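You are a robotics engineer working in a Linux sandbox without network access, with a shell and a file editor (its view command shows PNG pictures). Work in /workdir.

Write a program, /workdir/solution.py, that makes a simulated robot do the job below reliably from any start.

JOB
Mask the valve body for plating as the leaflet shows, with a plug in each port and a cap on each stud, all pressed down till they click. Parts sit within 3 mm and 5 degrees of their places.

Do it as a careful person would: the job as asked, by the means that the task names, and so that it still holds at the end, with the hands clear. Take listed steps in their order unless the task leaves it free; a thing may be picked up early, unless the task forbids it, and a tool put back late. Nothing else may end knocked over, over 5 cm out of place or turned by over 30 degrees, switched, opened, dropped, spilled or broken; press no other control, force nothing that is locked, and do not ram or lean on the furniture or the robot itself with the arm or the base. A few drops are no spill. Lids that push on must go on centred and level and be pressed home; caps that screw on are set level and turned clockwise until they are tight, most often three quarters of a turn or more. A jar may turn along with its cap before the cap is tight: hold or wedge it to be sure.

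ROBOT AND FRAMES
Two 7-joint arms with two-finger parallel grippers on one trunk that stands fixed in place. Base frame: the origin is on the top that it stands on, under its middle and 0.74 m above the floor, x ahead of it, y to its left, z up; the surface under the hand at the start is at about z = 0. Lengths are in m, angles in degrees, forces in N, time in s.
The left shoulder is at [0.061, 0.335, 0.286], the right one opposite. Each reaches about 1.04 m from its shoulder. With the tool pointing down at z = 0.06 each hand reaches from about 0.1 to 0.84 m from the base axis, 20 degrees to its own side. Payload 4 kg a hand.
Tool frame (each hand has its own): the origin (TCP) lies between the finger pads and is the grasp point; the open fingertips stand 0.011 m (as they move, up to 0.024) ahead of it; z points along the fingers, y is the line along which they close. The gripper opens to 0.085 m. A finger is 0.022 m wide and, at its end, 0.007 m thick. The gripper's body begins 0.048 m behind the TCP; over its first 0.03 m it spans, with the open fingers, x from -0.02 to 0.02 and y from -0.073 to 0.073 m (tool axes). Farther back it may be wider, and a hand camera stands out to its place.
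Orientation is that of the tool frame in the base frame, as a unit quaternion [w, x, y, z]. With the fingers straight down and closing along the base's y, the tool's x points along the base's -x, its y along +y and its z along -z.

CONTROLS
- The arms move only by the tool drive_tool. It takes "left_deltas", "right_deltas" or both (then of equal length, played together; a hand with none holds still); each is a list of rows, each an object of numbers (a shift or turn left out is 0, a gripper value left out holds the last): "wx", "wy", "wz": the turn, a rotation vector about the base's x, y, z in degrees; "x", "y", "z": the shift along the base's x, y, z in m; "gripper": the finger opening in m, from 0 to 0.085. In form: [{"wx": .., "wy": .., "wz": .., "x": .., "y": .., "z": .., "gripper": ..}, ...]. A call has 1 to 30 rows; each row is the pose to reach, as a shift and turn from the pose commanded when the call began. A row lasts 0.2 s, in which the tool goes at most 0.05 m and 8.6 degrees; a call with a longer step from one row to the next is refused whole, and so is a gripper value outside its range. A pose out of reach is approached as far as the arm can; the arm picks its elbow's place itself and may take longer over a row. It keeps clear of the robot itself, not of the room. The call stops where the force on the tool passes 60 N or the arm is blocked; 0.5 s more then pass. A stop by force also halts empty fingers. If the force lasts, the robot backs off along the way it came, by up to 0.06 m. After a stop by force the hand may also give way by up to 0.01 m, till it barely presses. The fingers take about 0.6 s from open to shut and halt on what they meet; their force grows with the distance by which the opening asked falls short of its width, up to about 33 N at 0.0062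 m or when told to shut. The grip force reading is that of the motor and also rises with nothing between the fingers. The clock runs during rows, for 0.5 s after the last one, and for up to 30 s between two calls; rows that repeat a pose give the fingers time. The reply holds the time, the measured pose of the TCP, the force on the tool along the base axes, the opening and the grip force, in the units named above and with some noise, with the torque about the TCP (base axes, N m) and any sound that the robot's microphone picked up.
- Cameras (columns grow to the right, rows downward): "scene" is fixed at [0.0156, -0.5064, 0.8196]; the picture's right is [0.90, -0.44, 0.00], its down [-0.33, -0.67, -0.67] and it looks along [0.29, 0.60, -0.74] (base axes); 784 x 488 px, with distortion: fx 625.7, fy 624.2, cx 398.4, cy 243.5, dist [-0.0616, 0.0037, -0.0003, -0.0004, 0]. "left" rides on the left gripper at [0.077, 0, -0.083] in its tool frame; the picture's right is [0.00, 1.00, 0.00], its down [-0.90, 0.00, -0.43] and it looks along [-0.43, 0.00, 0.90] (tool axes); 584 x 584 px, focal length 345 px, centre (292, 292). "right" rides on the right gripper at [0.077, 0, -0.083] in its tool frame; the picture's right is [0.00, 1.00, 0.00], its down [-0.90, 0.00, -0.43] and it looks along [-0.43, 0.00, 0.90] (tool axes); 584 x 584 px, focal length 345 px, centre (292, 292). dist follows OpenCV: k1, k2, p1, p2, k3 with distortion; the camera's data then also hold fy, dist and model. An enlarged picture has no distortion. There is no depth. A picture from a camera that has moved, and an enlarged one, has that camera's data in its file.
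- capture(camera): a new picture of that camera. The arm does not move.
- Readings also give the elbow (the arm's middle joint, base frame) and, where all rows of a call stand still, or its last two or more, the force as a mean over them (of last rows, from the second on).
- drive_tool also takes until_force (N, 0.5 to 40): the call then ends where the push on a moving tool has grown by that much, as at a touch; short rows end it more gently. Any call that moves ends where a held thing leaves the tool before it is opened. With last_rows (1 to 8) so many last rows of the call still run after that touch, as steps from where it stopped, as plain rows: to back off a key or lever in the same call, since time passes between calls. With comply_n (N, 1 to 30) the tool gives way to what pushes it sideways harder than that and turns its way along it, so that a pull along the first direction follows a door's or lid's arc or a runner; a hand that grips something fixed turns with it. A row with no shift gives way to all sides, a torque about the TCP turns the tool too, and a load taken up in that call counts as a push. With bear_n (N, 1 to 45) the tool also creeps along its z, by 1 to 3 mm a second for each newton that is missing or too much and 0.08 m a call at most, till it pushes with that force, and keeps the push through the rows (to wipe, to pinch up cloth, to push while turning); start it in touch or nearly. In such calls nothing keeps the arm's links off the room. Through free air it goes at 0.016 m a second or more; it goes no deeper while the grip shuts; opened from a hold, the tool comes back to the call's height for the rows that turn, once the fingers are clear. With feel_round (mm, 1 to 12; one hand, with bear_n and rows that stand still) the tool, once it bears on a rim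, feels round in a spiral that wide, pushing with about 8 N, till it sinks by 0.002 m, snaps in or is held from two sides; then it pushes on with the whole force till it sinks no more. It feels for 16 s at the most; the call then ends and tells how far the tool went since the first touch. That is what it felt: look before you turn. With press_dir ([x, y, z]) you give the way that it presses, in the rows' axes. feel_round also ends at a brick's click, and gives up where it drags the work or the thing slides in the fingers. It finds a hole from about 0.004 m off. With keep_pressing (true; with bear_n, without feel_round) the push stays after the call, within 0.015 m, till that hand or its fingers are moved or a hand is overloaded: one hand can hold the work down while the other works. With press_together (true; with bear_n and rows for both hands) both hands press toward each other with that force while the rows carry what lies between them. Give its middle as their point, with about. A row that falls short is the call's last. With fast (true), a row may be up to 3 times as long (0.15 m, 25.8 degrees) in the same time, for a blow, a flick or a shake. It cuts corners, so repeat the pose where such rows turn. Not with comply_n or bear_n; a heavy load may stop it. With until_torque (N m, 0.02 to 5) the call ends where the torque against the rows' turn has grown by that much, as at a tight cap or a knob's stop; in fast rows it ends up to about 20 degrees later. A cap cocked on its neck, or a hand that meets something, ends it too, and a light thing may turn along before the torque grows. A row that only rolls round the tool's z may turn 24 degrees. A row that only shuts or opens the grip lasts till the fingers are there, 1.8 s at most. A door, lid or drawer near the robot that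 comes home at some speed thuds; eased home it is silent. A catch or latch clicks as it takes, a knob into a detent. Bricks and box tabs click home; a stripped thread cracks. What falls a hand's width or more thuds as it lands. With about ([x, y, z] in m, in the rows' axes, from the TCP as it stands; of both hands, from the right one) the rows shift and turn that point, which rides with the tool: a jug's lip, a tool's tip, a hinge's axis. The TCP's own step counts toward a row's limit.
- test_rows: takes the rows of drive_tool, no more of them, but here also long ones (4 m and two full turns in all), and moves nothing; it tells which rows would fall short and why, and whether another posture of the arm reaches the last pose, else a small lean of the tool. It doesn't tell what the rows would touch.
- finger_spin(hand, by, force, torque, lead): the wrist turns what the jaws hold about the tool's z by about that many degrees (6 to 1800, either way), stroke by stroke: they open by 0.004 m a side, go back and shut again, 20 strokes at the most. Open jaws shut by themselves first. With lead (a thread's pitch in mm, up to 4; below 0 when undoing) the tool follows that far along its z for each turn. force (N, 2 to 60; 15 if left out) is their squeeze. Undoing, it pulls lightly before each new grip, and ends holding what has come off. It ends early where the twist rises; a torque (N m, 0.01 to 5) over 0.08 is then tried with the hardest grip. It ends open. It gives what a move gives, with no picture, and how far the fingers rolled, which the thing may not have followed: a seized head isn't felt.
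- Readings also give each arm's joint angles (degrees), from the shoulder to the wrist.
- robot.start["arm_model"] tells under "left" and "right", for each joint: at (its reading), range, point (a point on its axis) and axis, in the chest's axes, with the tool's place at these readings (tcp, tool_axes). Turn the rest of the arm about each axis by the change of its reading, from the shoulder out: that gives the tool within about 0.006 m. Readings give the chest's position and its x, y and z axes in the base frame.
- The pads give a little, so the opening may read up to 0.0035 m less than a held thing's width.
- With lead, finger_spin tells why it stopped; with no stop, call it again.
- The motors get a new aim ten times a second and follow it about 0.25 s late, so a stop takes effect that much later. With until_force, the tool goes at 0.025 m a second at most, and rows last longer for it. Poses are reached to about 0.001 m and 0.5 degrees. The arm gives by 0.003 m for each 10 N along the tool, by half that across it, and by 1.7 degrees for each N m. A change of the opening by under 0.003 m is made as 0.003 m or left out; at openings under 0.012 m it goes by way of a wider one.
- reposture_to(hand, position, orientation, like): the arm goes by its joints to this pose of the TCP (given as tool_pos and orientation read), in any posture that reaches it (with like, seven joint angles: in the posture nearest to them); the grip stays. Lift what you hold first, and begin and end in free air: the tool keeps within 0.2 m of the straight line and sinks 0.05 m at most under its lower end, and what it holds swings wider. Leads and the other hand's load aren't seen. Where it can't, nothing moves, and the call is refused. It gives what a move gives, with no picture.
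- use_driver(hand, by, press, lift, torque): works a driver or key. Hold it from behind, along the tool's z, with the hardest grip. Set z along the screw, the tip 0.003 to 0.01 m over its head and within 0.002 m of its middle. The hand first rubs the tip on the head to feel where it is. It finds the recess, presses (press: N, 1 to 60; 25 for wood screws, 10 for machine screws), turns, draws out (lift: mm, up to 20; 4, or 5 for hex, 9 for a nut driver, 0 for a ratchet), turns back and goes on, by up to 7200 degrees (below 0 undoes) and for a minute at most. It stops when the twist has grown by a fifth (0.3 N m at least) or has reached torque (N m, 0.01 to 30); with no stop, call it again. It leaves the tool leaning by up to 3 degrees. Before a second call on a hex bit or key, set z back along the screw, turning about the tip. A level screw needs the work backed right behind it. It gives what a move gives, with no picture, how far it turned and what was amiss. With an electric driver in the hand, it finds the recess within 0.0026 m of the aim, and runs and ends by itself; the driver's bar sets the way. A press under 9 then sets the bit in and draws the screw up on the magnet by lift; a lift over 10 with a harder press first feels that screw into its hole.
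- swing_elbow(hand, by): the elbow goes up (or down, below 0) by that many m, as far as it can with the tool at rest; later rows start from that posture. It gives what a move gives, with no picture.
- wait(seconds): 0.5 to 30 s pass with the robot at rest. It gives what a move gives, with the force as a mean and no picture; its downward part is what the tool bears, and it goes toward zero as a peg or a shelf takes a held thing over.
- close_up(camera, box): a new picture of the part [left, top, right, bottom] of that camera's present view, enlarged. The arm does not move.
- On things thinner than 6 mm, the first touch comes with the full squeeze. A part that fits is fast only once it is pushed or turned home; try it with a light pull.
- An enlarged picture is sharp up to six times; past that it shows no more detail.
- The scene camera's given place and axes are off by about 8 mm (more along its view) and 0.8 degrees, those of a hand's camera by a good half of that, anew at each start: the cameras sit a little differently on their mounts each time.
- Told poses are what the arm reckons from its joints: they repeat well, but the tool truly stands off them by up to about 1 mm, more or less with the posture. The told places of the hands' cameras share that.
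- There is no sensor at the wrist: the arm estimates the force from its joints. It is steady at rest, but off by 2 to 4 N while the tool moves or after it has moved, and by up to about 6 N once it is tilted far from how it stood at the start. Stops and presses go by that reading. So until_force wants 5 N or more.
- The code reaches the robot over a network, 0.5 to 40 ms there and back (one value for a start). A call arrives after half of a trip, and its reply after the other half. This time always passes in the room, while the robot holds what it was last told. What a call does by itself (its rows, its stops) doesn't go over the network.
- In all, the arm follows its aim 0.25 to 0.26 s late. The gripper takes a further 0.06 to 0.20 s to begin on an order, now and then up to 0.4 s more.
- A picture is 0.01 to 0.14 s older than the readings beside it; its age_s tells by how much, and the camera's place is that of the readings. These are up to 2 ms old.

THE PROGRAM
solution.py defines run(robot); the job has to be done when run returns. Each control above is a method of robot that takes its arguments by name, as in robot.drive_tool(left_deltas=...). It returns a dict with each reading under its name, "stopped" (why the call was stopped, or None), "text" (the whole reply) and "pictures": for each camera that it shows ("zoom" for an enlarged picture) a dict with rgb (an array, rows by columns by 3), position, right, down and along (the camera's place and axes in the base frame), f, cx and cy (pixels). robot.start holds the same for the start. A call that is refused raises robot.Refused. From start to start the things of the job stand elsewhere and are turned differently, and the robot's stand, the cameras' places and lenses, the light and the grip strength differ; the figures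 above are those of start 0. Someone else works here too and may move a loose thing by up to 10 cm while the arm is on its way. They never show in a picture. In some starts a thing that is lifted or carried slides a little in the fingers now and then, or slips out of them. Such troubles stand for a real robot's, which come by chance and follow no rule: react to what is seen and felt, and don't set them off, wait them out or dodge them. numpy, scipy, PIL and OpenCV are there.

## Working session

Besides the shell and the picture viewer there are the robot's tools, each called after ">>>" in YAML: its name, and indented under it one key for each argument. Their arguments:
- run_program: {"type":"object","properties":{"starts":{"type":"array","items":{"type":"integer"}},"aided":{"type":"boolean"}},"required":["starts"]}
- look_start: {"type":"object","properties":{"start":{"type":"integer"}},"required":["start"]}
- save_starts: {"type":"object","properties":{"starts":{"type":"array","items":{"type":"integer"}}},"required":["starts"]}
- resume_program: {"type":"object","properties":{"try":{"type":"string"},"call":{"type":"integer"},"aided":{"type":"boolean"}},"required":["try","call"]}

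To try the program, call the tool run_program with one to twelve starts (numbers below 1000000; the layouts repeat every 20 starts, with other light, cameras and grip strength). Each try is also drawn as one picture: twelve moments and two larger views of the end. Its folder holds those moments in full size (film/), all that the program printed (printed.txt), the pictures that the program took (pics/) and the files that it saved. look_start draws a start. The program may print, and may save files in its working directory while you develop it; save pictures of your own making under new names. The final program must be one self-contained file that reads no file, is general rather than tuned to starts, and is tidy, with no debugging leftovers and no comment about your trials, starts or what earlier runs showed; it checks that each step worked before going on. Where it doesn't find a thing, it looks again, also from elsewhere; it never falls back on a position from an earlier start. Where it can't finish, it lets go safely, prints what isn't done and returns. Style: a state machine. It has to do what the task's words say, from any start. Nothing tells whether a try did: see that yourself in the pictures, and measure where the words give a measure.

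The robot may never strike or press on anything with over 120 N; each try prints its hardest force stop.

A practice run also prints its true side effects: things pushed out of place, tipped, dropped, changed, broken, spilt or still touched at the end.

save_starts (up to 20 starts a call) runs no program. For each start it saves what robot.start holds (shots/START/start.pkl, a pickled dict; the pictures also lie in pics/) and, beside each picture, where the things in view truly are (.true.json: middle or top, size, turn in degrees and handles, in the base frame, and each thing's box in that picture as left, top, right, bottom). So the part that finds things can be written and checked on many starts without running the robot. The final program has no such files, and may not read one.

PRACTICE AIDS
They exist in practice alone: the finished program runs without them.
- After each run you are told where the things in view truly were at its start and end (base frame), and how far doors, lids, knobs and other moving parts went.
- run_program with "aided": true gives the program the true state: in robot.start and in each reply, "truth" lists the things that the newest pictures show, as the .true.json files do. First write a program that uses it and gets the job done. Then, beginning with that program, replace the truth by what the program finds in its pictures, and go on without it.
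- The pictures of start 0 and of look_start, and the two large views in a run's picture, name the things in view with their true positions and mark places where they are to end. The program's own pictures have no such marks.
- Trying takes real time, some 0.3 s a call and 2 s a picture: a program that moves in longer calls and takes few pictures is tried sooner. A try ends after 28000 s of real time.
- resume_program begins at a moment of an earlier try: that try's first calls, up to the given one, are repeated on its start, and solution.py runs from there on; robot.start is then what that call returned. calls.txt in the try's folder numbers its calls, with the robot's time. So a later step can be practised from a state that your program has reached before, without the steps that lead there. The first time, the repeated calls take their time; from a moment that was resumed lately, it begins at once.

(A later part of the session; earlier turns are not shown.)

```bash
    for view in views:
        brightness, shown = level_map(view, view.brightness, 0.0, corner, shape)
        saturation, _ = level_map(view, view.hsv[..., 1], 0.0, corner, shape)
        plain = 1 - grown(np.uint8((saturation > 0.25) | ~shown), 4)
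        rise = gaussian_filter1d(brightness, 1.5, axis=0, order=1)
        crisp = np.minimum(rise, rise - gaussian_filter1d(rise, 5, axis=0))
        steps = np.maximum(steps, np.clip(crisp / 0.015 - 0.5, 0, 1) * plain)
    best = (0.0, None)
    for slope in np.linspace(-0.35, 0.35, 141):
        shear = np.float32([[1, 0, 0], [slope, 1, -slope * shape[1] / 2]])
        straight = cv2.warpAffine(steps, shear, shape[::-1], flags=cv2.INTER_LINEAR | cv2.WARP_INVERSE_MAP)
        for row, scores in enumerate(cv2.blur(straight, (window, 1), borderType=cv2.BORDER_CONSTANT)):
            merit = scores.max() + 1 - row / shape[0]
            if scores.max() > 0.35 and merit > best[0]:
                middles = corner[1] + np.flatnonzero(scores > scores.max() - 0.02) * MM
                foot = flat_pose(corner[0] + row * MM, 0, -np.degrees(np.arctan(slope)))
                best = merit, leaflet_solid(foot, middles[0] - LEAFLET_WIDTH / 2, middles[-1] + LEAFLET_WIDTH / 2)
    return best[1]


class Room:
    """What is known of the leaflet and the valve body, and which of its sites are masked."""

    def __init__(self):
        self.leaflet, self.valve, self.filled = None, None, set()

    def seated_parts(self):
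        return [seated_part(self.valve, site) for site in self.filled]

    def backdrop(self):
        """The leaflet, and a wall a little behind its foot for what stands to either side of it."""
        if self.leaflet is None:
            return []
        return [self.leaflet, Solid(self.leaflet.pose.shifted([0.06, 0, 0]), self.leaflet.half + [0, 0.6, 0])]

    def solids(self):
        solids = ROBOT_SOLIDS + self.backdrop()
        if self.valve is not None:
            studs = [rod(place, place + CAP.stroke * UP, STUD_RADIUS) for kind, place in SITES if kind is CAP]
            solids += [solid.moved(self.valve) for solid in [box((*-VALVE_HALF, -VALVE_TOP), (*VALVE_HALF, 0))] + studs]
            solids += [solid for part in self.seated_parts() for solid in part.solids]
        return solids

    def hide_backdrop(self, view):
        view.hidden |= view.silhouette([solid.surface(0.05) for solid in self.backdrop()])

    def spot_valve(self, view):
        """Follows the valve body if a view shows it elsewhere; tells whether it shows it at all."""
        seen = search_valve(view)
        if seen is not None and (self.valve is None or not seen.is_near(self.valve, 3 * MM, 4)):
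            self.valve = seen
        return seen is not None

    def measure_valve(self, view, filled):
        """Takes the valve body's exact pose from a near view; tells whether three ports fitted."""
        valve, matches = fit_valve(view, self.valve, filled)
        if np.sum(matches > 0.45) >= 3:
            self.valve = valve
        return np.sum(matches > 0.45) >= 3

    def loose_patches(self, view, colour, height, *parts):
        """The patches of a colour in a view from above, but for the seated parts and the given ones."""
        known = view.silhouette([piece for part in [*self.seated_parts(), *parts] for piece in part.pieces])
        return patches(view, view.mask(colour) * (grown(known, 3) + view.hidden == 0), height)

    def spots(self, view, kind):
        """Where a view from above shows something that may be a loose part of this kind."""
        trays = [board for board in self.loose_patches(view, "wood", TRAY_HEIGHT)
                 if 2 * board.half[1] > TRAY_LEAST_WIDTH]
        return [patch.pose.at for patch in self.loose_patches(view, kind.colour, 2 * kind.rest_height)
                if 7 * MM < patch.half[0] < 48 * MM and 4 * MM < patch.half[1] < 28 * MM
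                and all(tray.distance(patch.pose.at) > 0 for tray in trays)]

    def boards(self, view, part):
        """The wooden things in a view from above; one that the part lies on is as high as it shows."""
        solids = []
        for board in self.loose_patches(view, "wood", BOARD_HEIGHT, part):
            (length, width, _), base, height = board.half, board.pose.raised(-BOARD_HEIGHT / 2), BOARD_HEIGHT
            if 2 * width > TRAY_LEAST_WIDTH:
                height = TRAY_HEIGHT
            elif 4 * MM < part.lowest < BOARD_HEIGHT and board.distance(part.middle * [1, 1, 0]) < 6 * MM:
                height = part.lowest
                solids += [rod((x, 0, 0), (x, 0, BOARD_HEIGHT), PEG_RADIUS).moved(base)
                           for x in (-PEG_PITCH, 0, PEG_PITCH)]
            solids.append(box((-length, -width, 0), (length, width, height)).moved(base))
        return solids

    def other_parts(self, view, part):
        return [patch for kind in KINDS for patch in self.loose_patches(view, kind.colour, 2 * kind.radius, part)]

E
python3 - <<'E'
p='/workdir/dev/src/a_base.py'; s=open(p).read()
s=s.replace("""
VALVE_HALF =""","""KINDS = (LARGE_PLUG, SMALL_PLUG, CAP)

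VALVE_HALF =""",1).replace("force=20)\n\nKINDS","force=20)\nKINDS")
s=s.replace("VALVE_TOP, STUD_TOP, STUD_RADIUS = 42 * MM, 64 * MM, 5 * MM","VALVE_TOP, STUD_RADIUS = 42 * MM, 5 * MM")
open(p,'w').write(s)
p='/workdir/dev/src/d_hands.py'; s=open(p).read()
s=s.replace("JOINT_LIMITS = np.array([175, 126, 175, 145, 175, 117, 175])","JOINT_LIMITS = np.array([172, 124, 172, 144, 172, 115, 170])")
s=s.replace('''def yaw_and_lean(axes):''','''def looking_from(eye, yaw, tilt):
    """The tool pose that puts the camera there, with the fingers tilted toward the camera's side."""
    axes = turn(yaw * UP) @ oriented(0, [0, tilt, 0])
    return Pose(eye - axes @ CAMERA_MOUNT.at, axes)


def yaw_and_lean(axes):''')
s=s.replace('''        self.camera = Camera()
''','''        self.camera = Camera()
        self.other = None
        self.barred = []
        self.heard_click = False
''')
s=s.replace('''    """One arm with its gripper and camera. Both hands share the newest readings."""''','''    """One arm with its gripper and camera. Both hands share the newest readings.

    barred holds poses that the hand has failed to reach or to grasp from, so as to try others.
    """''')
s=s.replace('''    def joints(self, pose):''','''    @property
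    def holds(self):
        return self.width > 5 * MM and self.read("grasp_force") > 8

    def joints(self, pose):''')
s=s.replace('''    def easy_yaw(self, pose):''','''    def can_reach(self, *poses):
        for pose in poses:
            joints = self.joints(pose)
            if (np.any(np.abs(joints) > JOINT_LIMITS) or joints[3] < 25
                    or any(pose.is_near(barred, 6 * MM, 8) for barred in self.barred)):
                return False
        return True

    def easy_yaw(self, pose):''')
a=s.index('    def reaches(')
s=s[:a]+'''    def way_is_open(self, goal):
        """Whether the robot itself finds the straight way to a pose within reach."""
        reply = self.robot.test_rows(**self.deltas(self.path([goal], 0.05, 20), self.pose))
        return "every row is in reach" in reply["text"]

    def drive(self, poses, start, width=None, **options):
        reply = self.robot.drive_tool(**self.deltas(poses, start, width), **options)
        self.readings.update(reply)
        self.heard_click |= any(line.startswith("heard") and ("snap" in line or "click" in line)
                                for line in reply["text"].splitlines())
        return reply

    def go(self, *ways, width=None):
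        """Goes along straight lines through free air."""
        poses, start = self.path(ways, 0.04, 7) + [ways[-1]], self.pose
        for first in range(0, len(poses), 30):
            reply = self.drive(poses[first:first + 30], start, width)
            if reply["stopped"] or "out of reach" in reply["text"]:
                self.barred.append(ways[-1])
                raise Setback(f"the {self.name} hand didn't get through: {reply['stopped'] or 'out of reach'}")
            start = poses[first:first + 30][-1]

    def feel_toward(self, goal, step=5 * MM, force=10):
        """Goes slowly toward a pose and stops at a touch; tells whether it touched anything."""
        poses, start = self.path([goal], step, 2) + [goal], self.pose
        for first in range(0, len(poses), 30):
            if self.drive(poses[first:first + 30], start, until_force=force)["stopped"]:
                return True
            start = poses[first:first + 30][-1]
        return False

    def close_in(self, goal):
        """Goes the last stretch along the fingers, slowly and exactly, with nothing to be touched."""
        for pose in (goal.backed(0.03), goal):
            self.feel_toward(pose)
            if not self.pose.is_near(pose, 2.5 * MM, 3):
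                self.barred.append(goal)
                raise Setback(f"something is in the {self.name} hand's way")
            self.settle(pose)

    def travel(self, goal):
        """Goes through free air by the joints, in hops along the straight line, with the elbow up."""
        for pose in self.path([goal], 0.3, 120):
            orientation = np.roll(Rotation.from_matrix(pose.axes).as_quat(), 1)
            try:
                reply = self.robot.reposture_to(
                    hand=self.name, position=pose.at.tolist(), orientation=orientation.tolist(),
                    like=np.clip(self.joints(pose), -JOINT_LIMITS, JOINT_LIMITS).tolist())
            except self.robot.Refused as refusal:
                self.barred.append(goal)
                raise Setback(f"the {self.name} hand found no way: {refusal}") from None
            self.readings.update(reply)
            if reply["stopped"]:
                raise Setback(f"the {self.name} hand was stopped: {reply['stopped']}")

    def settle(self, pose):
        """Takes out what a move has left of its error."""
        for _ in range(3):
            if not self.pose.is_near(pose, 0.3 * MM, 0.5):
                self.drive([pose] * 2, self.pose)

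    def bear(self, force, **options):
        self.drive([self.pose] * 8, self.pose, bear_n=force, **options)

    def grip(self, width):
        self.drive([self.pose] * 2, self.pose, width)

    def look(self, at=None, reach=None):
        """A view; with a point, an enlarged one of what lies within reach of it."""
        if at is None:
            picture = self.robot.capture(camera=self.name)["pictures"][self.name]
        else:
            local = (self.pose @ CAMERA_MOUNT @ self.camera.offset).inward(at)
            half = int(np.clip(FOCAL_LENGTH * reach / local[2], 49, PICTURE_SIZE / 2))
            middle = np.clip(PICTURE_SIZE / 2 + FOCAL_LENGTH * local[:2] / local[2], half, PICTURE_SIZE - half)
            frame_box = [int(edge) for edge in (*(middle.round() - half), *(middle.round() + half))]
            picture = self.robot.close_up(camera=self.name, box=frame_box)["pictures"]["zoom"]
        view = View(picture, self.camera, self.pose.at)
        for hand in (self, self.other):
            if np.linalg.norm(hand.pose.at - self.pose.at) < 0.2:
                view.hide_fingers(hand.pose, hand.width)
        return view

'''
open(p,'w').write(s)
E
cat > /workdir/dev/src/e_plan.py <<'E'

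# ---------------------------------------------------------------- planning

APPROACH = 0.18
FLOOR_GAP, LEAST_BITE, FULL_BITE = 2.5 * MM, 3 * MM, 10 * MM
TAKE_GAP, RELEASE_GAP = 7 * MM, 4.5 * MM
DETOUR_COST = 8


def offer_pose(side):
    """Where a hand holds a part out to the other: from its own side, with the part's front end down."""
    lean = turn([0, 15, 0]) @ turn([25 * side, 0, 0])
    return Pose(np.array([0.3, 0.06 * side, 0.18]), lean @ frame([0, -side, 0], -UP))


def grip_from_behind(kind, spare=0.0):
    """A part as the pressing hand holds it, in that hand's frame."""
    return Part(kind, Pose((kind.back_grip + spare + tip_ahead(kind.back_width)) * UP, DOWN))


def take_pose(giver, held, width):
    """Where the other hand can take a held part from behind, in the giver's frame, or None."""
    if angle_between(held.axis, [-1, 0, 0]) > 30:
        return None
    kind, solids = held.kind, HAND_SOLIDS + finger_solids(width, -1) + finger_solids(width, 1)
    for spare in np.arange(5) * MM:
        front = Pose(held.pose.at, frame(held.axis, [0, -giver.side, 0]))
        pose = front @ grip_from_behind(kind, spare).pose.inverse()
        if min(clearance(pose, kind.back_width + 2 * gap, solids) for gap in (0, TAKE_GAP)) > 0.5 * MM:
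            return pose if giver.other.can_reach(offer_pose(giver.side) @ pose) else None
    return None


def seat_pose(hand, room, site, held):
    """The tool pose that seats a held part, with the camera over the ports if it can be, or None."""
    if angle_between(held.axis, -UP) > 20:
        return None
    front, solids = seated_part(room.valve, site).pose.at, room.solids()
    ports = room.valve.outward(np.mean([place for _, place in SITES[:4]], axis=0))
    for swing in sorted(range(-180, 180, 15), key=abs):
        pose = (Pose(front, frame(UP, heading(bearing(ports - front) + swing)))
                @ Pose(held.pose.at, frame(held.axis, [1, 0, 0])).inverse())
        if hand.can_reach(pose, pose.raised(0.14)) and all(
                clearance(pose.raised(height), held.kind.back_width + 2 * RELEASE_GAP, solids) > 0
                for height in (0, 0.025, 0.05)):
            return pose
    return None


@dataclass
class Grasp:
    """width is that of the part between the pads, opening that of the fingers on their way to it."""
    tool: Pose
    width: float
    opening: float
    cost: float
    hand: Hand = None


def pinches(part):
    """The ways to pinch a part: the middle between the pads, the line they close along, width and cost."""
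    if abs(part.axis[2]) > 0.8:
        lines = [heading(angle) for angle in range(0, 180, 30)]
    else:
        lines = [unit(np.cross(UP, part.axis))]
        lengthwise = np.cross(lines[0], UP)
        yield part.middle, lengthwise, np.ptp(np.vstack(part.pieces) @ lengthwise), 1.5
    for (rank, (along, width)), line in product(enumerate(part.kind.waists), lines):
        yield part.pose.outward(along * UP), line, width, rank


def grasps(part):
    """Grasps from above, upright or leaning, that reach well past the part's axis but not the floor."""
    for (middle, line, width, cost), facing, pitch, roll, offset, (gap, gap_cost) in product(
            pinches(part), (1, -1), (0, 12, -12, 24, -24), (0, 12, -12), np.array([0, 4, -4, 7, -7]) * MM,
            ((6 * MM, 0), (3.5 * MM, 1), (2 * MM, 2.5))):
        axes = frame(-UP, facing * np.cross(line, UP)) @ turn([roll, pitch, 0])
        droop = np.abs(axes[2, :2]) @ [PAD_HALF_WIDTH, width / 2 + gap + PAD_THICKNESS] + offset * axes[2, 0]
        bite = min(FULL_BITE, (middle[2] - part.lowest - FLOOR_GAP - droop) / -axes[2, 2])
        if bite >= LEAST_BITE:
            tool = Pose(middle - axes @ [offset, 0, tip_ahead(width) - bite], axes)
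            yield Grasp(tool, width, width + 2 * gap,
                        cost + gap_cost + (abs(pitch) + abs(roll)) / 10 + abs(offset) / (20 * MM))


def best_grasp(part, hands, room, site, obstacles):
    """The roomiest plain grasp, or None. One after which the part must be put down again costs more."""
    pressers = [hand for hand in hands if seat_pose(hand, room, site, grip_from_behind(part.kind)) is not None]
    solids, best = room.solids() + obstacles, None
    for grasp in sorted(grasps(part), key=lambda each: each.cost):
        tool, held = grasp.tool, part.moved(grasp.tool.inverse())
        if best is not None and grasp.cost >= best.cost:
            break
        if clearance(tool, grasp.width + 5 * MM, part.solids) < 0:
            continue
        slack = clearance(tool, grasp.opening, solids)
        if slack < 0 or clearance(tool, grasp.width, solids) < 0 or any(
                clearance(tool.backed(distance), grasp.opening, solids) < 0 for distance in (0.02, 0.05, 0.1)):
            continue
        for rank, hand in enumerate(hands):
            if hand.can_reach(tool, tool.backed(APPROACH)):
                direct = (hand in pressers and angle_between(held.axis, -UP) < 15
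                          or hand.other in pressers and take_pose(hand, held, grasp.width) is not None)
                cost = grasp.cost + max(0, 3 - slack / MM) + 0.5 * rank + DETOUR_COST * (not direct)
                if best is None or cost < best.cost:
                    best = replace(grasp, cost=cost, hand=hand)
    return best


def resting_pose(hand, held, view, solids):
    """The tool pose that lays a held part on the roomiest piece of table in view, or None."""
    places = [TABLE_MIDDLE + [x, y, 10 * MM]
              for x, y in product(np.arange(-0.12, 0.13, 0.01), np.arange(-0.2, 0.21, 0.01))]
    places = np.array([place for place in places if view.shows(place + 0.04 * circle(8)).all()]).reshape(-1, 3)
    room_round = np.min([solid.distance(places) for solid in solids], axis=0)
    merits = np.minimum(room_round, 0.06) - 0.05 * np.linalg.norm(places - TABLE_MIDDLE, axis=1)
    tilt = 45 if abs(held.axis[2]) > 0.7 else 0
    lowest_points = np.vstack(held.pieces + [gripper_points(round(hand.width / MM))[0]])
    for place, swing in product(places[np.argsort(-merits)[:60]], (0, 45, -45, 90, -90, 135, -135)):
        axes = turn((hand.easy_yaw(Pose(place, DOWN)) + swing) * UP) @ oriented(0, [0, -tilt, 0])
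        pose = Pose(np.r_[(place - axes @ held.middle)[:2], 1.5 * MM - (lowest_points @ axes[2]).min()], axes)
        if hand.can_reach(pose, pose.raised(APPROACH)) and all(
                clearance(pose.raised(height), hand.width + 2 * TAKE_GAP, solids) > 5 * MM for height in (0, 0.05, 0.1)):
            return pose
    return None

E
cat > /workdir/dev/src/f_job.py <<'E'

# ---------------------------------------------------------------- the job

TRAVEL_HEIGHT, OVERHEAD, SAFE_TIP_HEIGHT = 0.21, 0.4, 78 * MM
# The left camera's places and tilts for a survey; the last ones serve when something is still missing.
SURVEY_EYES = [((0.36, 0.15, 0.45), 20), ((0.13, 0.19, 0.42), 25), ((0.36, 0.4, 0.45), 12), ((0.03, 0.11, 0.45), 25)]
# Swing from the easy yaw, tilt of the fingers, slant of the line of sight, and distance.
CALIBRATION_EYES = [(-90, 25, 0, 0.2), (-90, 0, 17, 0.2), (0, 0, 17, 0.25), (90, 0, 17, 0.2)]
MOST_SETBACKS, MOST_SURVEYS, MOST_PRESSES, MOST_VISITS = 10, 4, 3, 2


class State(Enum):
    START = auto()
    SURVEY = auto()
    CALIBRATE = auto()
    CHOOSE = auto()
    INSPECT = auto()
    PLAN = auto()
    PICK = auto()
    HAND_OVER = auto()
    PUT_DOWN = auto()
    ALIGN = auto()
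    PRESS = auto()
    CHECK = auto()
    TAMP = auto()
    RECOVER = auto()
    FINISH = auto()
    END = auto()


@dataclass(eq=False)
class Spot:
    """Where a loose part was seen, and how often a hand has gone there for it."""
    kind: Kind
    place: np.ndarray
    visits: int = 0


@dataclass
class Effort:
    """What the present site has taken so far."""
    setbacks: int = 0
    surveys: int = 0
    put_downs: int = 0
    presses: int = 0
    pressed_home: bool = False


class Job:
    """The state machine. Each state is the method of that name, and returns the next state."""

    def __init__(self, robot):
        readings = dict(robot.start)
        self.hands = left, right = [Hand(robot, name, readings) for name in SIDES]
        left.other, right.other = right, left
        self.room, self.effort, self.spots, self.uncalibrated = Room(), Effort(), [], list(self.hands)
        self.hand = left                                # the hand at work
        self.spot = self.part = self.grasp = None       # the part to be picked
        self.boards, self.other_parts = [], []          # what lies round it
        self.held = self.held_width = None              # the part in the hand's frame, and its width there
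        self.seat = None                                # the tool pose that seats it

    @property
    def site(self):
        return min(set(range(len(SITES))) - self.room.filled)

    @property
    def kind(self):
        return SITES[self.site][0]

    def run(self):
        state = State.START
        while state is not State.END:
            try:
                state = getattr(self, state.name.lower())()
            except Setback as setback:
                print(f"{state.name}: {setback}")
                self.effort.setbacks += 1
                state = State.RECOVER if self.effort.setbacks < MOST_SETBACKS else State.FINISH

    # ------------------------------------------------------------ getting about

    def is_free(self, hand, pose):
        return hand.can_reach(pose) and clearance(pose, hand.width, self.room.solids()) > 15 * MM

    def bring(self, hand, goal):
        """Takes a hand to a pose in free air, by way of the table's middle if the line isn't free."""
        if not all(self.is_free(hand, pose) for pose in hand.path([goal], 0.06, 40)[:-1]):
            hub = Pose(np.array([0.32, 0.16 * hand.side, 0.31]), DOWN)
            hand.travel(Pose(hub.at, oriented(hand.easy_yaw(hub))))
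        hand.travel(goal)

    def withdraw(self, hand):
        """Draws a hand back along its fingers, and up to where it may travel."""
        if hand.pose.at[2] < TRAVEL_HEIGHT + 0.05:
            back = hand.pose.backed(0.07)
            hand.go(back, back.raised(max(0, TRAVEL_HEIGHT - back.at[2])))

    def park(self, hand):
        place = Pose(np.array([0.18, 0.63 * hand.side, 0.34]), DOWN)
        if apart(hand.pose.at, place.at) > 0.02:
            self.bring(hand, Pose(place.at, oriented(hand.easy_yaw(place))))

    def send(self, hand, goal):
        """Makes this the hand at work, with the other one out of its way."""
        self.park(hand.other)
        self.hand = hand
        self.bring(hand, goal)

    def hands_for(self, place):
        """Both hands, first the one on the place's side or, near the middle, the one at work."""
        return sorted(self.hands, key=lambda hand: -hand.side * place[1] - 0.15 * (hand is self.hand))

    # ------------------------------------------------------------ looking

    def look_down_on(self, place, hands):
        """A wide view from above a place; the valve body is followed in it."""
        for pull, hand, swing in product((0, 0.04, 0.08), hands, (0, 60, -60)):
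            eye = np.r_[place[:2], OVERHEAD] + pull * heading(bearing(TABLE_MIDDLE - place))
            pose = looking_from(eye, hand.easy_yaw(Pose(eye, DOWN)) + swing, 12)
            if self.is_free(hand, pose):
                self.send(hand, pose)
                view = hand.look()
                self.room.hide_backdrop(view)
                return view, self.room.spot_valve(view)
        raise Setback("no hand can look down on the place")

    def look_aslant(self, place):
        """An enlarged view of a place from a step aside, where least stands in the line of sight."""
        hand, solids = self.hand, self.room.solids()

        def merit(pose):
            sight = np.linspace(place, pose.outward(CAMERA_MOUNT.at), 40)[3:]
            return min(0.02, *(solid.distance(sight).min() for solid in solids)) - 0.02 * apart(pose.at, TABLE_MIDDLE)

        poses = [pose for pose in map(hand.pose.shifted, 0.1 * circle(8)) if self.is_free(hand, pose)]
        if not poses:
            raise Setback("there is no room for a second look")
        hand.travel(max(poses, key=merit))
        return hand.look(place, 0.05)

    def measure_held(self, *lookers):
        """Finds how the part now sits in the fingers."""
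        hand = self.hand
        if not hand.holds:
            raise Setback(f"the {self.kind.name} has slipped out")
        expected = self.held.moved(hand.pose).squashed(hand.pose.axes[:, 1], hand.width / self.held_width)
        seen = fit_part(expected, [looker.look(expected.middle, 0.04) for looker in lookers], gripped_like(expected))
        if seen.match < 0.4:
            raise Setback(f"the {self.kind.name} can't be made out in the fingers")
        self.held = seen.moved(hand.pose.inverse())

    def take_hold(self, hand, part, width):
        """Shuts the fingers on a part and checks that it is between them."""
        hand.grip(0)
        if not (hand.holds and 0.55 * width < hand.width < width + 4 * MM):
            hand.barred.append(hand.pose)
            raise Setback(f"the {hand.name} hand didn't get hold of the {part.kind.name}")
        held = part.moved(hand.pose.inverse())
        self.hand, self.held, self.held_width = hand, held.shifted(held.middle * [0, -1, 0]), width

    # ------------------------------------------------------------ states

    def start(self):
        for hand in sorted(self.hands, key=lambda each: -each.side * each.pose.at[1]):
            x, y, _ = hand.pose.at
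            hand.go(Pose(np.array([min(x, 0.42), y, 0.36]), hand.pose.axes))
            self.park(hand)
        return State.SURVEY

    def survey(self):
        """Looks over the table with both hands for the leaflet, the valve body and the loose parts."""
        room, views = self.room, []
        self.effort.surveys += 1
        if self.effort.surveys > MOST_SURVEYS:
            return State.FINISH
        for hand in (self.hand, self.hand.other):
            for eye, tilt in SURVEY_EYES[:2 if self.effort.surveys == 1 else None]:
                pose = looking_from(np.array(eye) * [1, hand.side, 1], 0, tilt)
                if self.is_free(hand, pose):
                    self.send(hand, pose)
                    views.append(hand.look())
        room.leaflet = find_leaflet(views) or room.leaflet
        for view in views:
            room.hide_backdrop(view)
        if room.leaflet is None or not (any(room.spot_valve(view) for view in views) or room.valve):
            return State.SURVEY
        self.spots = []
        for view, kind in product(views, KINDS):
            for place in room.spots(view, kind):
                if all(spot.kind is not kind or apart(spot.place, place) > 0.022 for spot in self.spots):
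                    self.spots.append(Spot(kind, place))
        return State.CHOOSE

    def calibrate(self):
        """Calibrates a hand's camera from several views of the open ports."""
        hand, sightings = self.hand if self.hand in self.uncalibrated else self.hand.other, []
        hand.camera.offset = Camera().offset
        for swing, tilt, slant, distance in CALIBRATION_EYES:
            target = self.room.valve.at
            yaw = hand.easy_yaw(Pose(target, DOWN)) + hand.side * swing
            sight = turn(yaw * UP) @ turn([0, -slant, 0]) @ UP
            poses = (looking_from(target + sight * (distance + more), yaw, tilt) for more in (0, 0.04, 0.08, 0.12))
            pose = next((pose for pose in poses if self.is_free(hand, pose)), None)
            if pose is not None:
                self.send(hand, pose)
                view = hand.look(target, 0.087)
                if not self.room.spot_valve(view):
                    self.look_down_on(target, [hand])
                    raise Setback("the valve body isn't where it was")
                sightings.append((view, fit_valve(view, self.room.valve, set())[0]))
        if len(sightings) < 2:
            raise Setback(f"the {hand.name} hand can't look at the valve body from near by")
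        valve, error = calibrate(hand.camera, sightings)
        if error > 0.4 * MM:
            raise Setback("the views of the valve body don't agree")
        self.room.valve = valve
        self.uncalibrated.remove(hand)
        return State.CHOOSE

    def choose(self):
        """Chooses a part for the next site; those near the valve body go first, to make room."""
        if self.room.valve is None or self.room.leaflet is None:
            return State.SURVEY
        if self.uncalibrated:
            return State.CALIBRATE
        if len(self.room.filled) == len(SITES):
            return State.FINISH
        spots = [spot for spot in self.spots if spot.kind is self.kind and spot.visits < MOST_VISITS]
        if not spots:
            return State.SURVEY
        self.spot = min(spots, key=lambda spot: (spot.visits, apart(spot.place, self.room.valve.at)))
        self.spot.visits += 1
        return State.INSPECT

    def inspect(self):
        """Finds the chosen part's exact pose, and what lies round it."""
        spot = self.spot
        for _ in range(3):
            wide, _ = self.look_down_on(spot.place, self.hands_for(spot.place))
            places = [place for place in self.room.spots(wide, spot.kind) if apart(place, spot.place) < 0.14]
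            if not places:
                self.spots.remove(spot)
                return State.CHOOSE
            before, spot.place = spot.place, min(places, key=lambda place: apart(place, spot.place))
            if apart(before, spot.place) < 0.03:
                break
        views = [self.hand.look(spot.place, 0.05), self.look_aslant(spot.place)]
        self.part = find_part(spot.kind, views, spot.place)
        if self.part.match < 0.6:
            return State.CHOOSE
        self.boards, self.other_parts = self.room.boards(wide, self.part), self.room.other_parts(wide, self.part)
        return State.PLAN

    def plan(self):
        """Plans the grasp; where nothing else will do, the fingers may nudge other loose parts."""
        hands = self.hands_for(self.part.middle)
        self.grasp = best_grasp(self.part, hands, self.room, self.site, self.boards + self.other_parts)
        if self.grasp is None and self.spot.visits > 1:
            self.grasp = best_grasp(self.part, hands, self.room, self.site, self.boards)
        return State.CHOOSE if self.grasp is None else State.PICK

    def pick(self):
        """Takes the part, after a last look from just above it."""
        hand, tool, part = self.grasp.hand, self.grasp.tool, self.part
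        self.send(hand, tool.backed(APPROACH))
        if not hand.way_is_open(tool):
            hand.barred.append(tool)
            return State.PLAN
        hand.go(tool.backed(max(0.04, SAFE_TIP_HEIGHT - part.lowest)), width=self.grasp.opening)
        view = hand.look(part.middle, 0.04)
        seen = fit_part(part, [view], as_high_as(part))
        if seen.match < 0.4 or apart(seen.middle, part.middle) > 4 * MM or angle_between(seen.axis, part.axis) > 8:
            raise Setback(f"the {part.kind.name} isn't where it was")
        if part.kind is CAP and shows_closed_end(view, seen):
            hand.go(tool.backed(APPROACH))
            self.part = part.turned_round()
            return State.PLAN
        tool = tool.shifted(seen.middle - part.middle)
        hand.close_in(tool)
        self.take_hold(hand, seen, self.grasp.width)
        self.spots.remove(self.spot)
        hand.feel_toward(tool.backed(0.03), force=15)
        hand.go(tool.backed(APPROACH))
        if seat_pose(hand, self.room, self.site, self.held) is not None:
            return State.ALIGN
        if (take_pose(hand, self.held, hand.width) is not None
                and seat_pose(hand.other, self.room, self.site, grip_from_behind(part.kind)) is not None):
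            return State.HAND_OVER
        return State.PUT_DOWN

    def hand_over(self):
        """The other hand takes the part from behind, with both cameras on it."""
        giver, taker, kind = self.hand, self.hand.other, self.kind

        def taking():
            pose = take_pose(giver, self.held, giver.width)
            if pose is None:
                raise Setback(f"the {kind.name} sits too badly in the fingers to be handed over")
            return giver.pose @ pose

        self.bring(giver, offer_pose(giver.side).backed(0.06))
        giver.go(offer_pose(giver.side))
        self.bring(taker, taking().backed(0.14))
        taker.go(taking().backed(0.045), width=kind.back_width + 2 * TAKE_GAP)
        self.measure_held(giver, taker)
        taker.close_in(taking())
        opening = self.held_width + 2 * TAKE_GAP
        self.take_hold(taker, self.held.moved(giver.pose), kind.back_width)
        giver.grip(opening)
        giver.go(giver.pose.backed(0.04))
        self.measure_held(giver, taker)
        self.withdraw(giver)
        self.park(giver)
        self.effort.presses = 0
        return State.ALIGN

    def put_down(self):
        """Lays the part on a free piece of table, from where it can be taken the right way."""
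        hand = self.hand
        self.effort.put_downs += 1
        view, _ = self.look_down_on(TABLE_MIDDLE, [hand])
        part = self.held.moved(hand.pose)
        pose = resting_pose(hand, self.held, view,
                            self.room.solids() + self.room.boards(view, part) + self.room.other_parts(view, part))
        if pose is None:
            raise Setback("there is no room to put the part down")
        self.bring(hand, pose.raised(APPROACH))
        hand.go(pose.raised(SAFE_TIP_HEIGHT))
        hand.feel_toward(pose, force=8)
        hand.grip(self.held_width + 2 * TAKE_GAP)
        self.spots.append(Spot(self.held.kind, hand.pose.outward(self.held.middle)))
        self.held = None
        self.withdraw(hand)
        return State.CHOOSE if self.effort.put_downs < MOST_SETBACKS else State.FINISH

    def align(self):
        """Hovers over the site, and measures the valve body and the part from there."""
        hand, room = self.hand, self.room
        hover = SAFE_TIP_HEIGHT - VALVE_TOP + self.kind.sunk

        def seating():
            pose = seat_pose(hand, room, self.site, self.held)
            if pose is None:
                raise Setback(f"the {hand.name} hand can't set the {self.kind.name} in")
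            return pose

        for _ in range(3):
            seat = seating()
            self.bring(hand, seat.raised(0.14))
            hand.go(seat.raised(hover))
            found = room.measure_valve(hand.look(room.valve.at, 0.075), room.filled)
            if found:
                self.measure_held(hand)
                self.seat = seating()
                if self.seat.is_near(seat, 12 * MM, 12):
                    return State.PRESS
            self.withdraw(hand)
            if not found and not any(self.look_down_on(place, [hand])[1] for place in (room.valve.at, TABLE_MIDDLE)):
                break
        raise Setback("the valve body can't be made out")

    def press(self):
        """Sets the part in, feeling for the way if it meets a rim, and presses till it clicks."""
        hand, kind, seat = self.hand, self.kind, self.seat

        def on_rim():
            return hand.pose.at[2] - seat.at[2] > 0.6 * kind.stroke

        self.effort.presses += 1
        hand.heard_click = False
        if not hand.feel_toward(seat.raised(kind.stroke + 4 * MM)):
            hand.settle(seat.raised(kind.stroke + 4 * MM))
        touched = hand.feel_toward(seat.raised(-6 * MM), step=1.5 * MM, force=8)
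        if touched and on_rim():
            hand.bear(kind.force, feel_round=4)
        if not touched or on_rim():
            if self.effort.presses >= MOST_PRESSES:
                raise Setback(f"the {kind.name} doesn't go in")
            self.withdraw(hand)
            return State.ALIGN
        hand.bear(kind.force)
        self.effort.pressed_home = hand.heard_click
        hand.grip(kind.back_width + 2 * RELEASE_GAP)
        self.held = None
        self.withdraw(hand)
        return State.CHECK

    def check(self):
        """Looks whether the part is in its site, and whether the earlier ones still are."""
        room, site = self.room, self.site
        view = self.hand.look(room.valve.at, 0.09)
        if not room.measure_valve(view, room.filled | {site}):
            self.look_down_on(room.valve.at, self.hands_for(room.valve.at))
            view = self.hand.look(room.valve.at, 0.09)
            room.measure_valve(view, room.filled | {site})
        shares = {each: covered(view, room.valve, each) for each in room.filled | {site}}
        missing = {each for each, share in shares.items() if share is not None and share < (0.75 if each == site else 0.3)}
        if site not in missing and not self.effort.pressed_home:
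            return State.TAMP
        room.filled = set(shares) - missing
        if missing:
            self.spots = []
            raise Setback("a part isn't in its site")
        self.effort = Effort()
        for hand in self.hands:
            hand.barred.clear()
        return State.CHOOSE

    def tamp(self):
        """Presses a part that stands in its site, but hasn't clicked, with the shut fingertips."""
        on_top = Part(self.kind, Pose((tip_ahead(0) + self.kind.length) * UP, DOWN))
        for hand in (self.hand, self.hand.other):
            pose = seat_pose(hand, self.room, self.site, on_top)
            if pose is not None:
                self.send(hand, pose.raised(0.12))
                hand.heard_click = False
                hand.go(pose.raised(0.03), width=0)
                hand.feel_toward(pose.raised(-4 * MM), step=2 * MM, force=8)
                hand.bear(40)
                self.effort.pressed_home = hand.heard_click or abs(hand.pose.at[2] - pose.at[2]) < 2.5 * MM
                self.withdraw(hand)
                if self.effort.pressed_home:
                    return State.CHECK
        raise Setback(f"the {self.kind.name} doesn't click")

    def recover(self):
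        """Gets both hands into free air, and goes on from what is then in them."""
        hand, lost = self.hand, self.held is not None and not self.hand.holds
        if lost:
            self.held, self.spots, self.effort.pressed_home = None, [], False
        over_site = lost and apart(hand.pose.at, seated_part(self.room.valve, self.site).middle) < 0.03
        for each in (hand.other, hand):
            if each.holds and (each is not hand or self.held is None):
                each.grip(min(each.width + 2 * TAKE_GAP, FULL_OPENING))
            self.withdraw(each)
        if self.held is not None:
            return State.PUT_DOWN
        return State.CHECK if over_site else State.CHOOSE

    def finish(self):
        """Sets down what is still held, takes both hands clear and tells what isn't done."""
        for hand in (self.hand.other, self.hand):
            try:
                if hand.holds:
                    hand.feel_toward(hand.pose.raised(-hand.pose.at[2]), force=8)
                    hand.grip(min(hand.width + 2 * TAKE_GAP, FULL_OPENING))
                self.withdraw(hand)
                self.park(hand)
            except Setback as setback:
                print(f"FINISH: {setback}")
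        undone = [kind.name for site, (kind, _) in enumerate(SITES) if site not in self.room.filled]
        print(f"Not done: {', '.join(undone)}." if undone else "The valve body is masked.")
        return State.END


def run(robot):
    Job(robot).run()
E
cd /workdir; cat dev/src/*.py > /tmp/s.py; python3 -m pyflakes /tmp/s.py 2>&1 | head; python3 -c "exec(open('/tmp/s.py').read())"; wc /tmp/s.py
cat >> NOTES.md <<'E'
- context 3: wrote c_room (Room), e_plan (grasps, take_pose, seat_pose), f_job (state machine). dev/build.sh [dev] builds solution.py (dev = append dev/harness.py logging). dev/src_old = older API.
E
```

```text
python3.13: No module named pyflakes
 1545  8140 71373 /tmp/s.py
```

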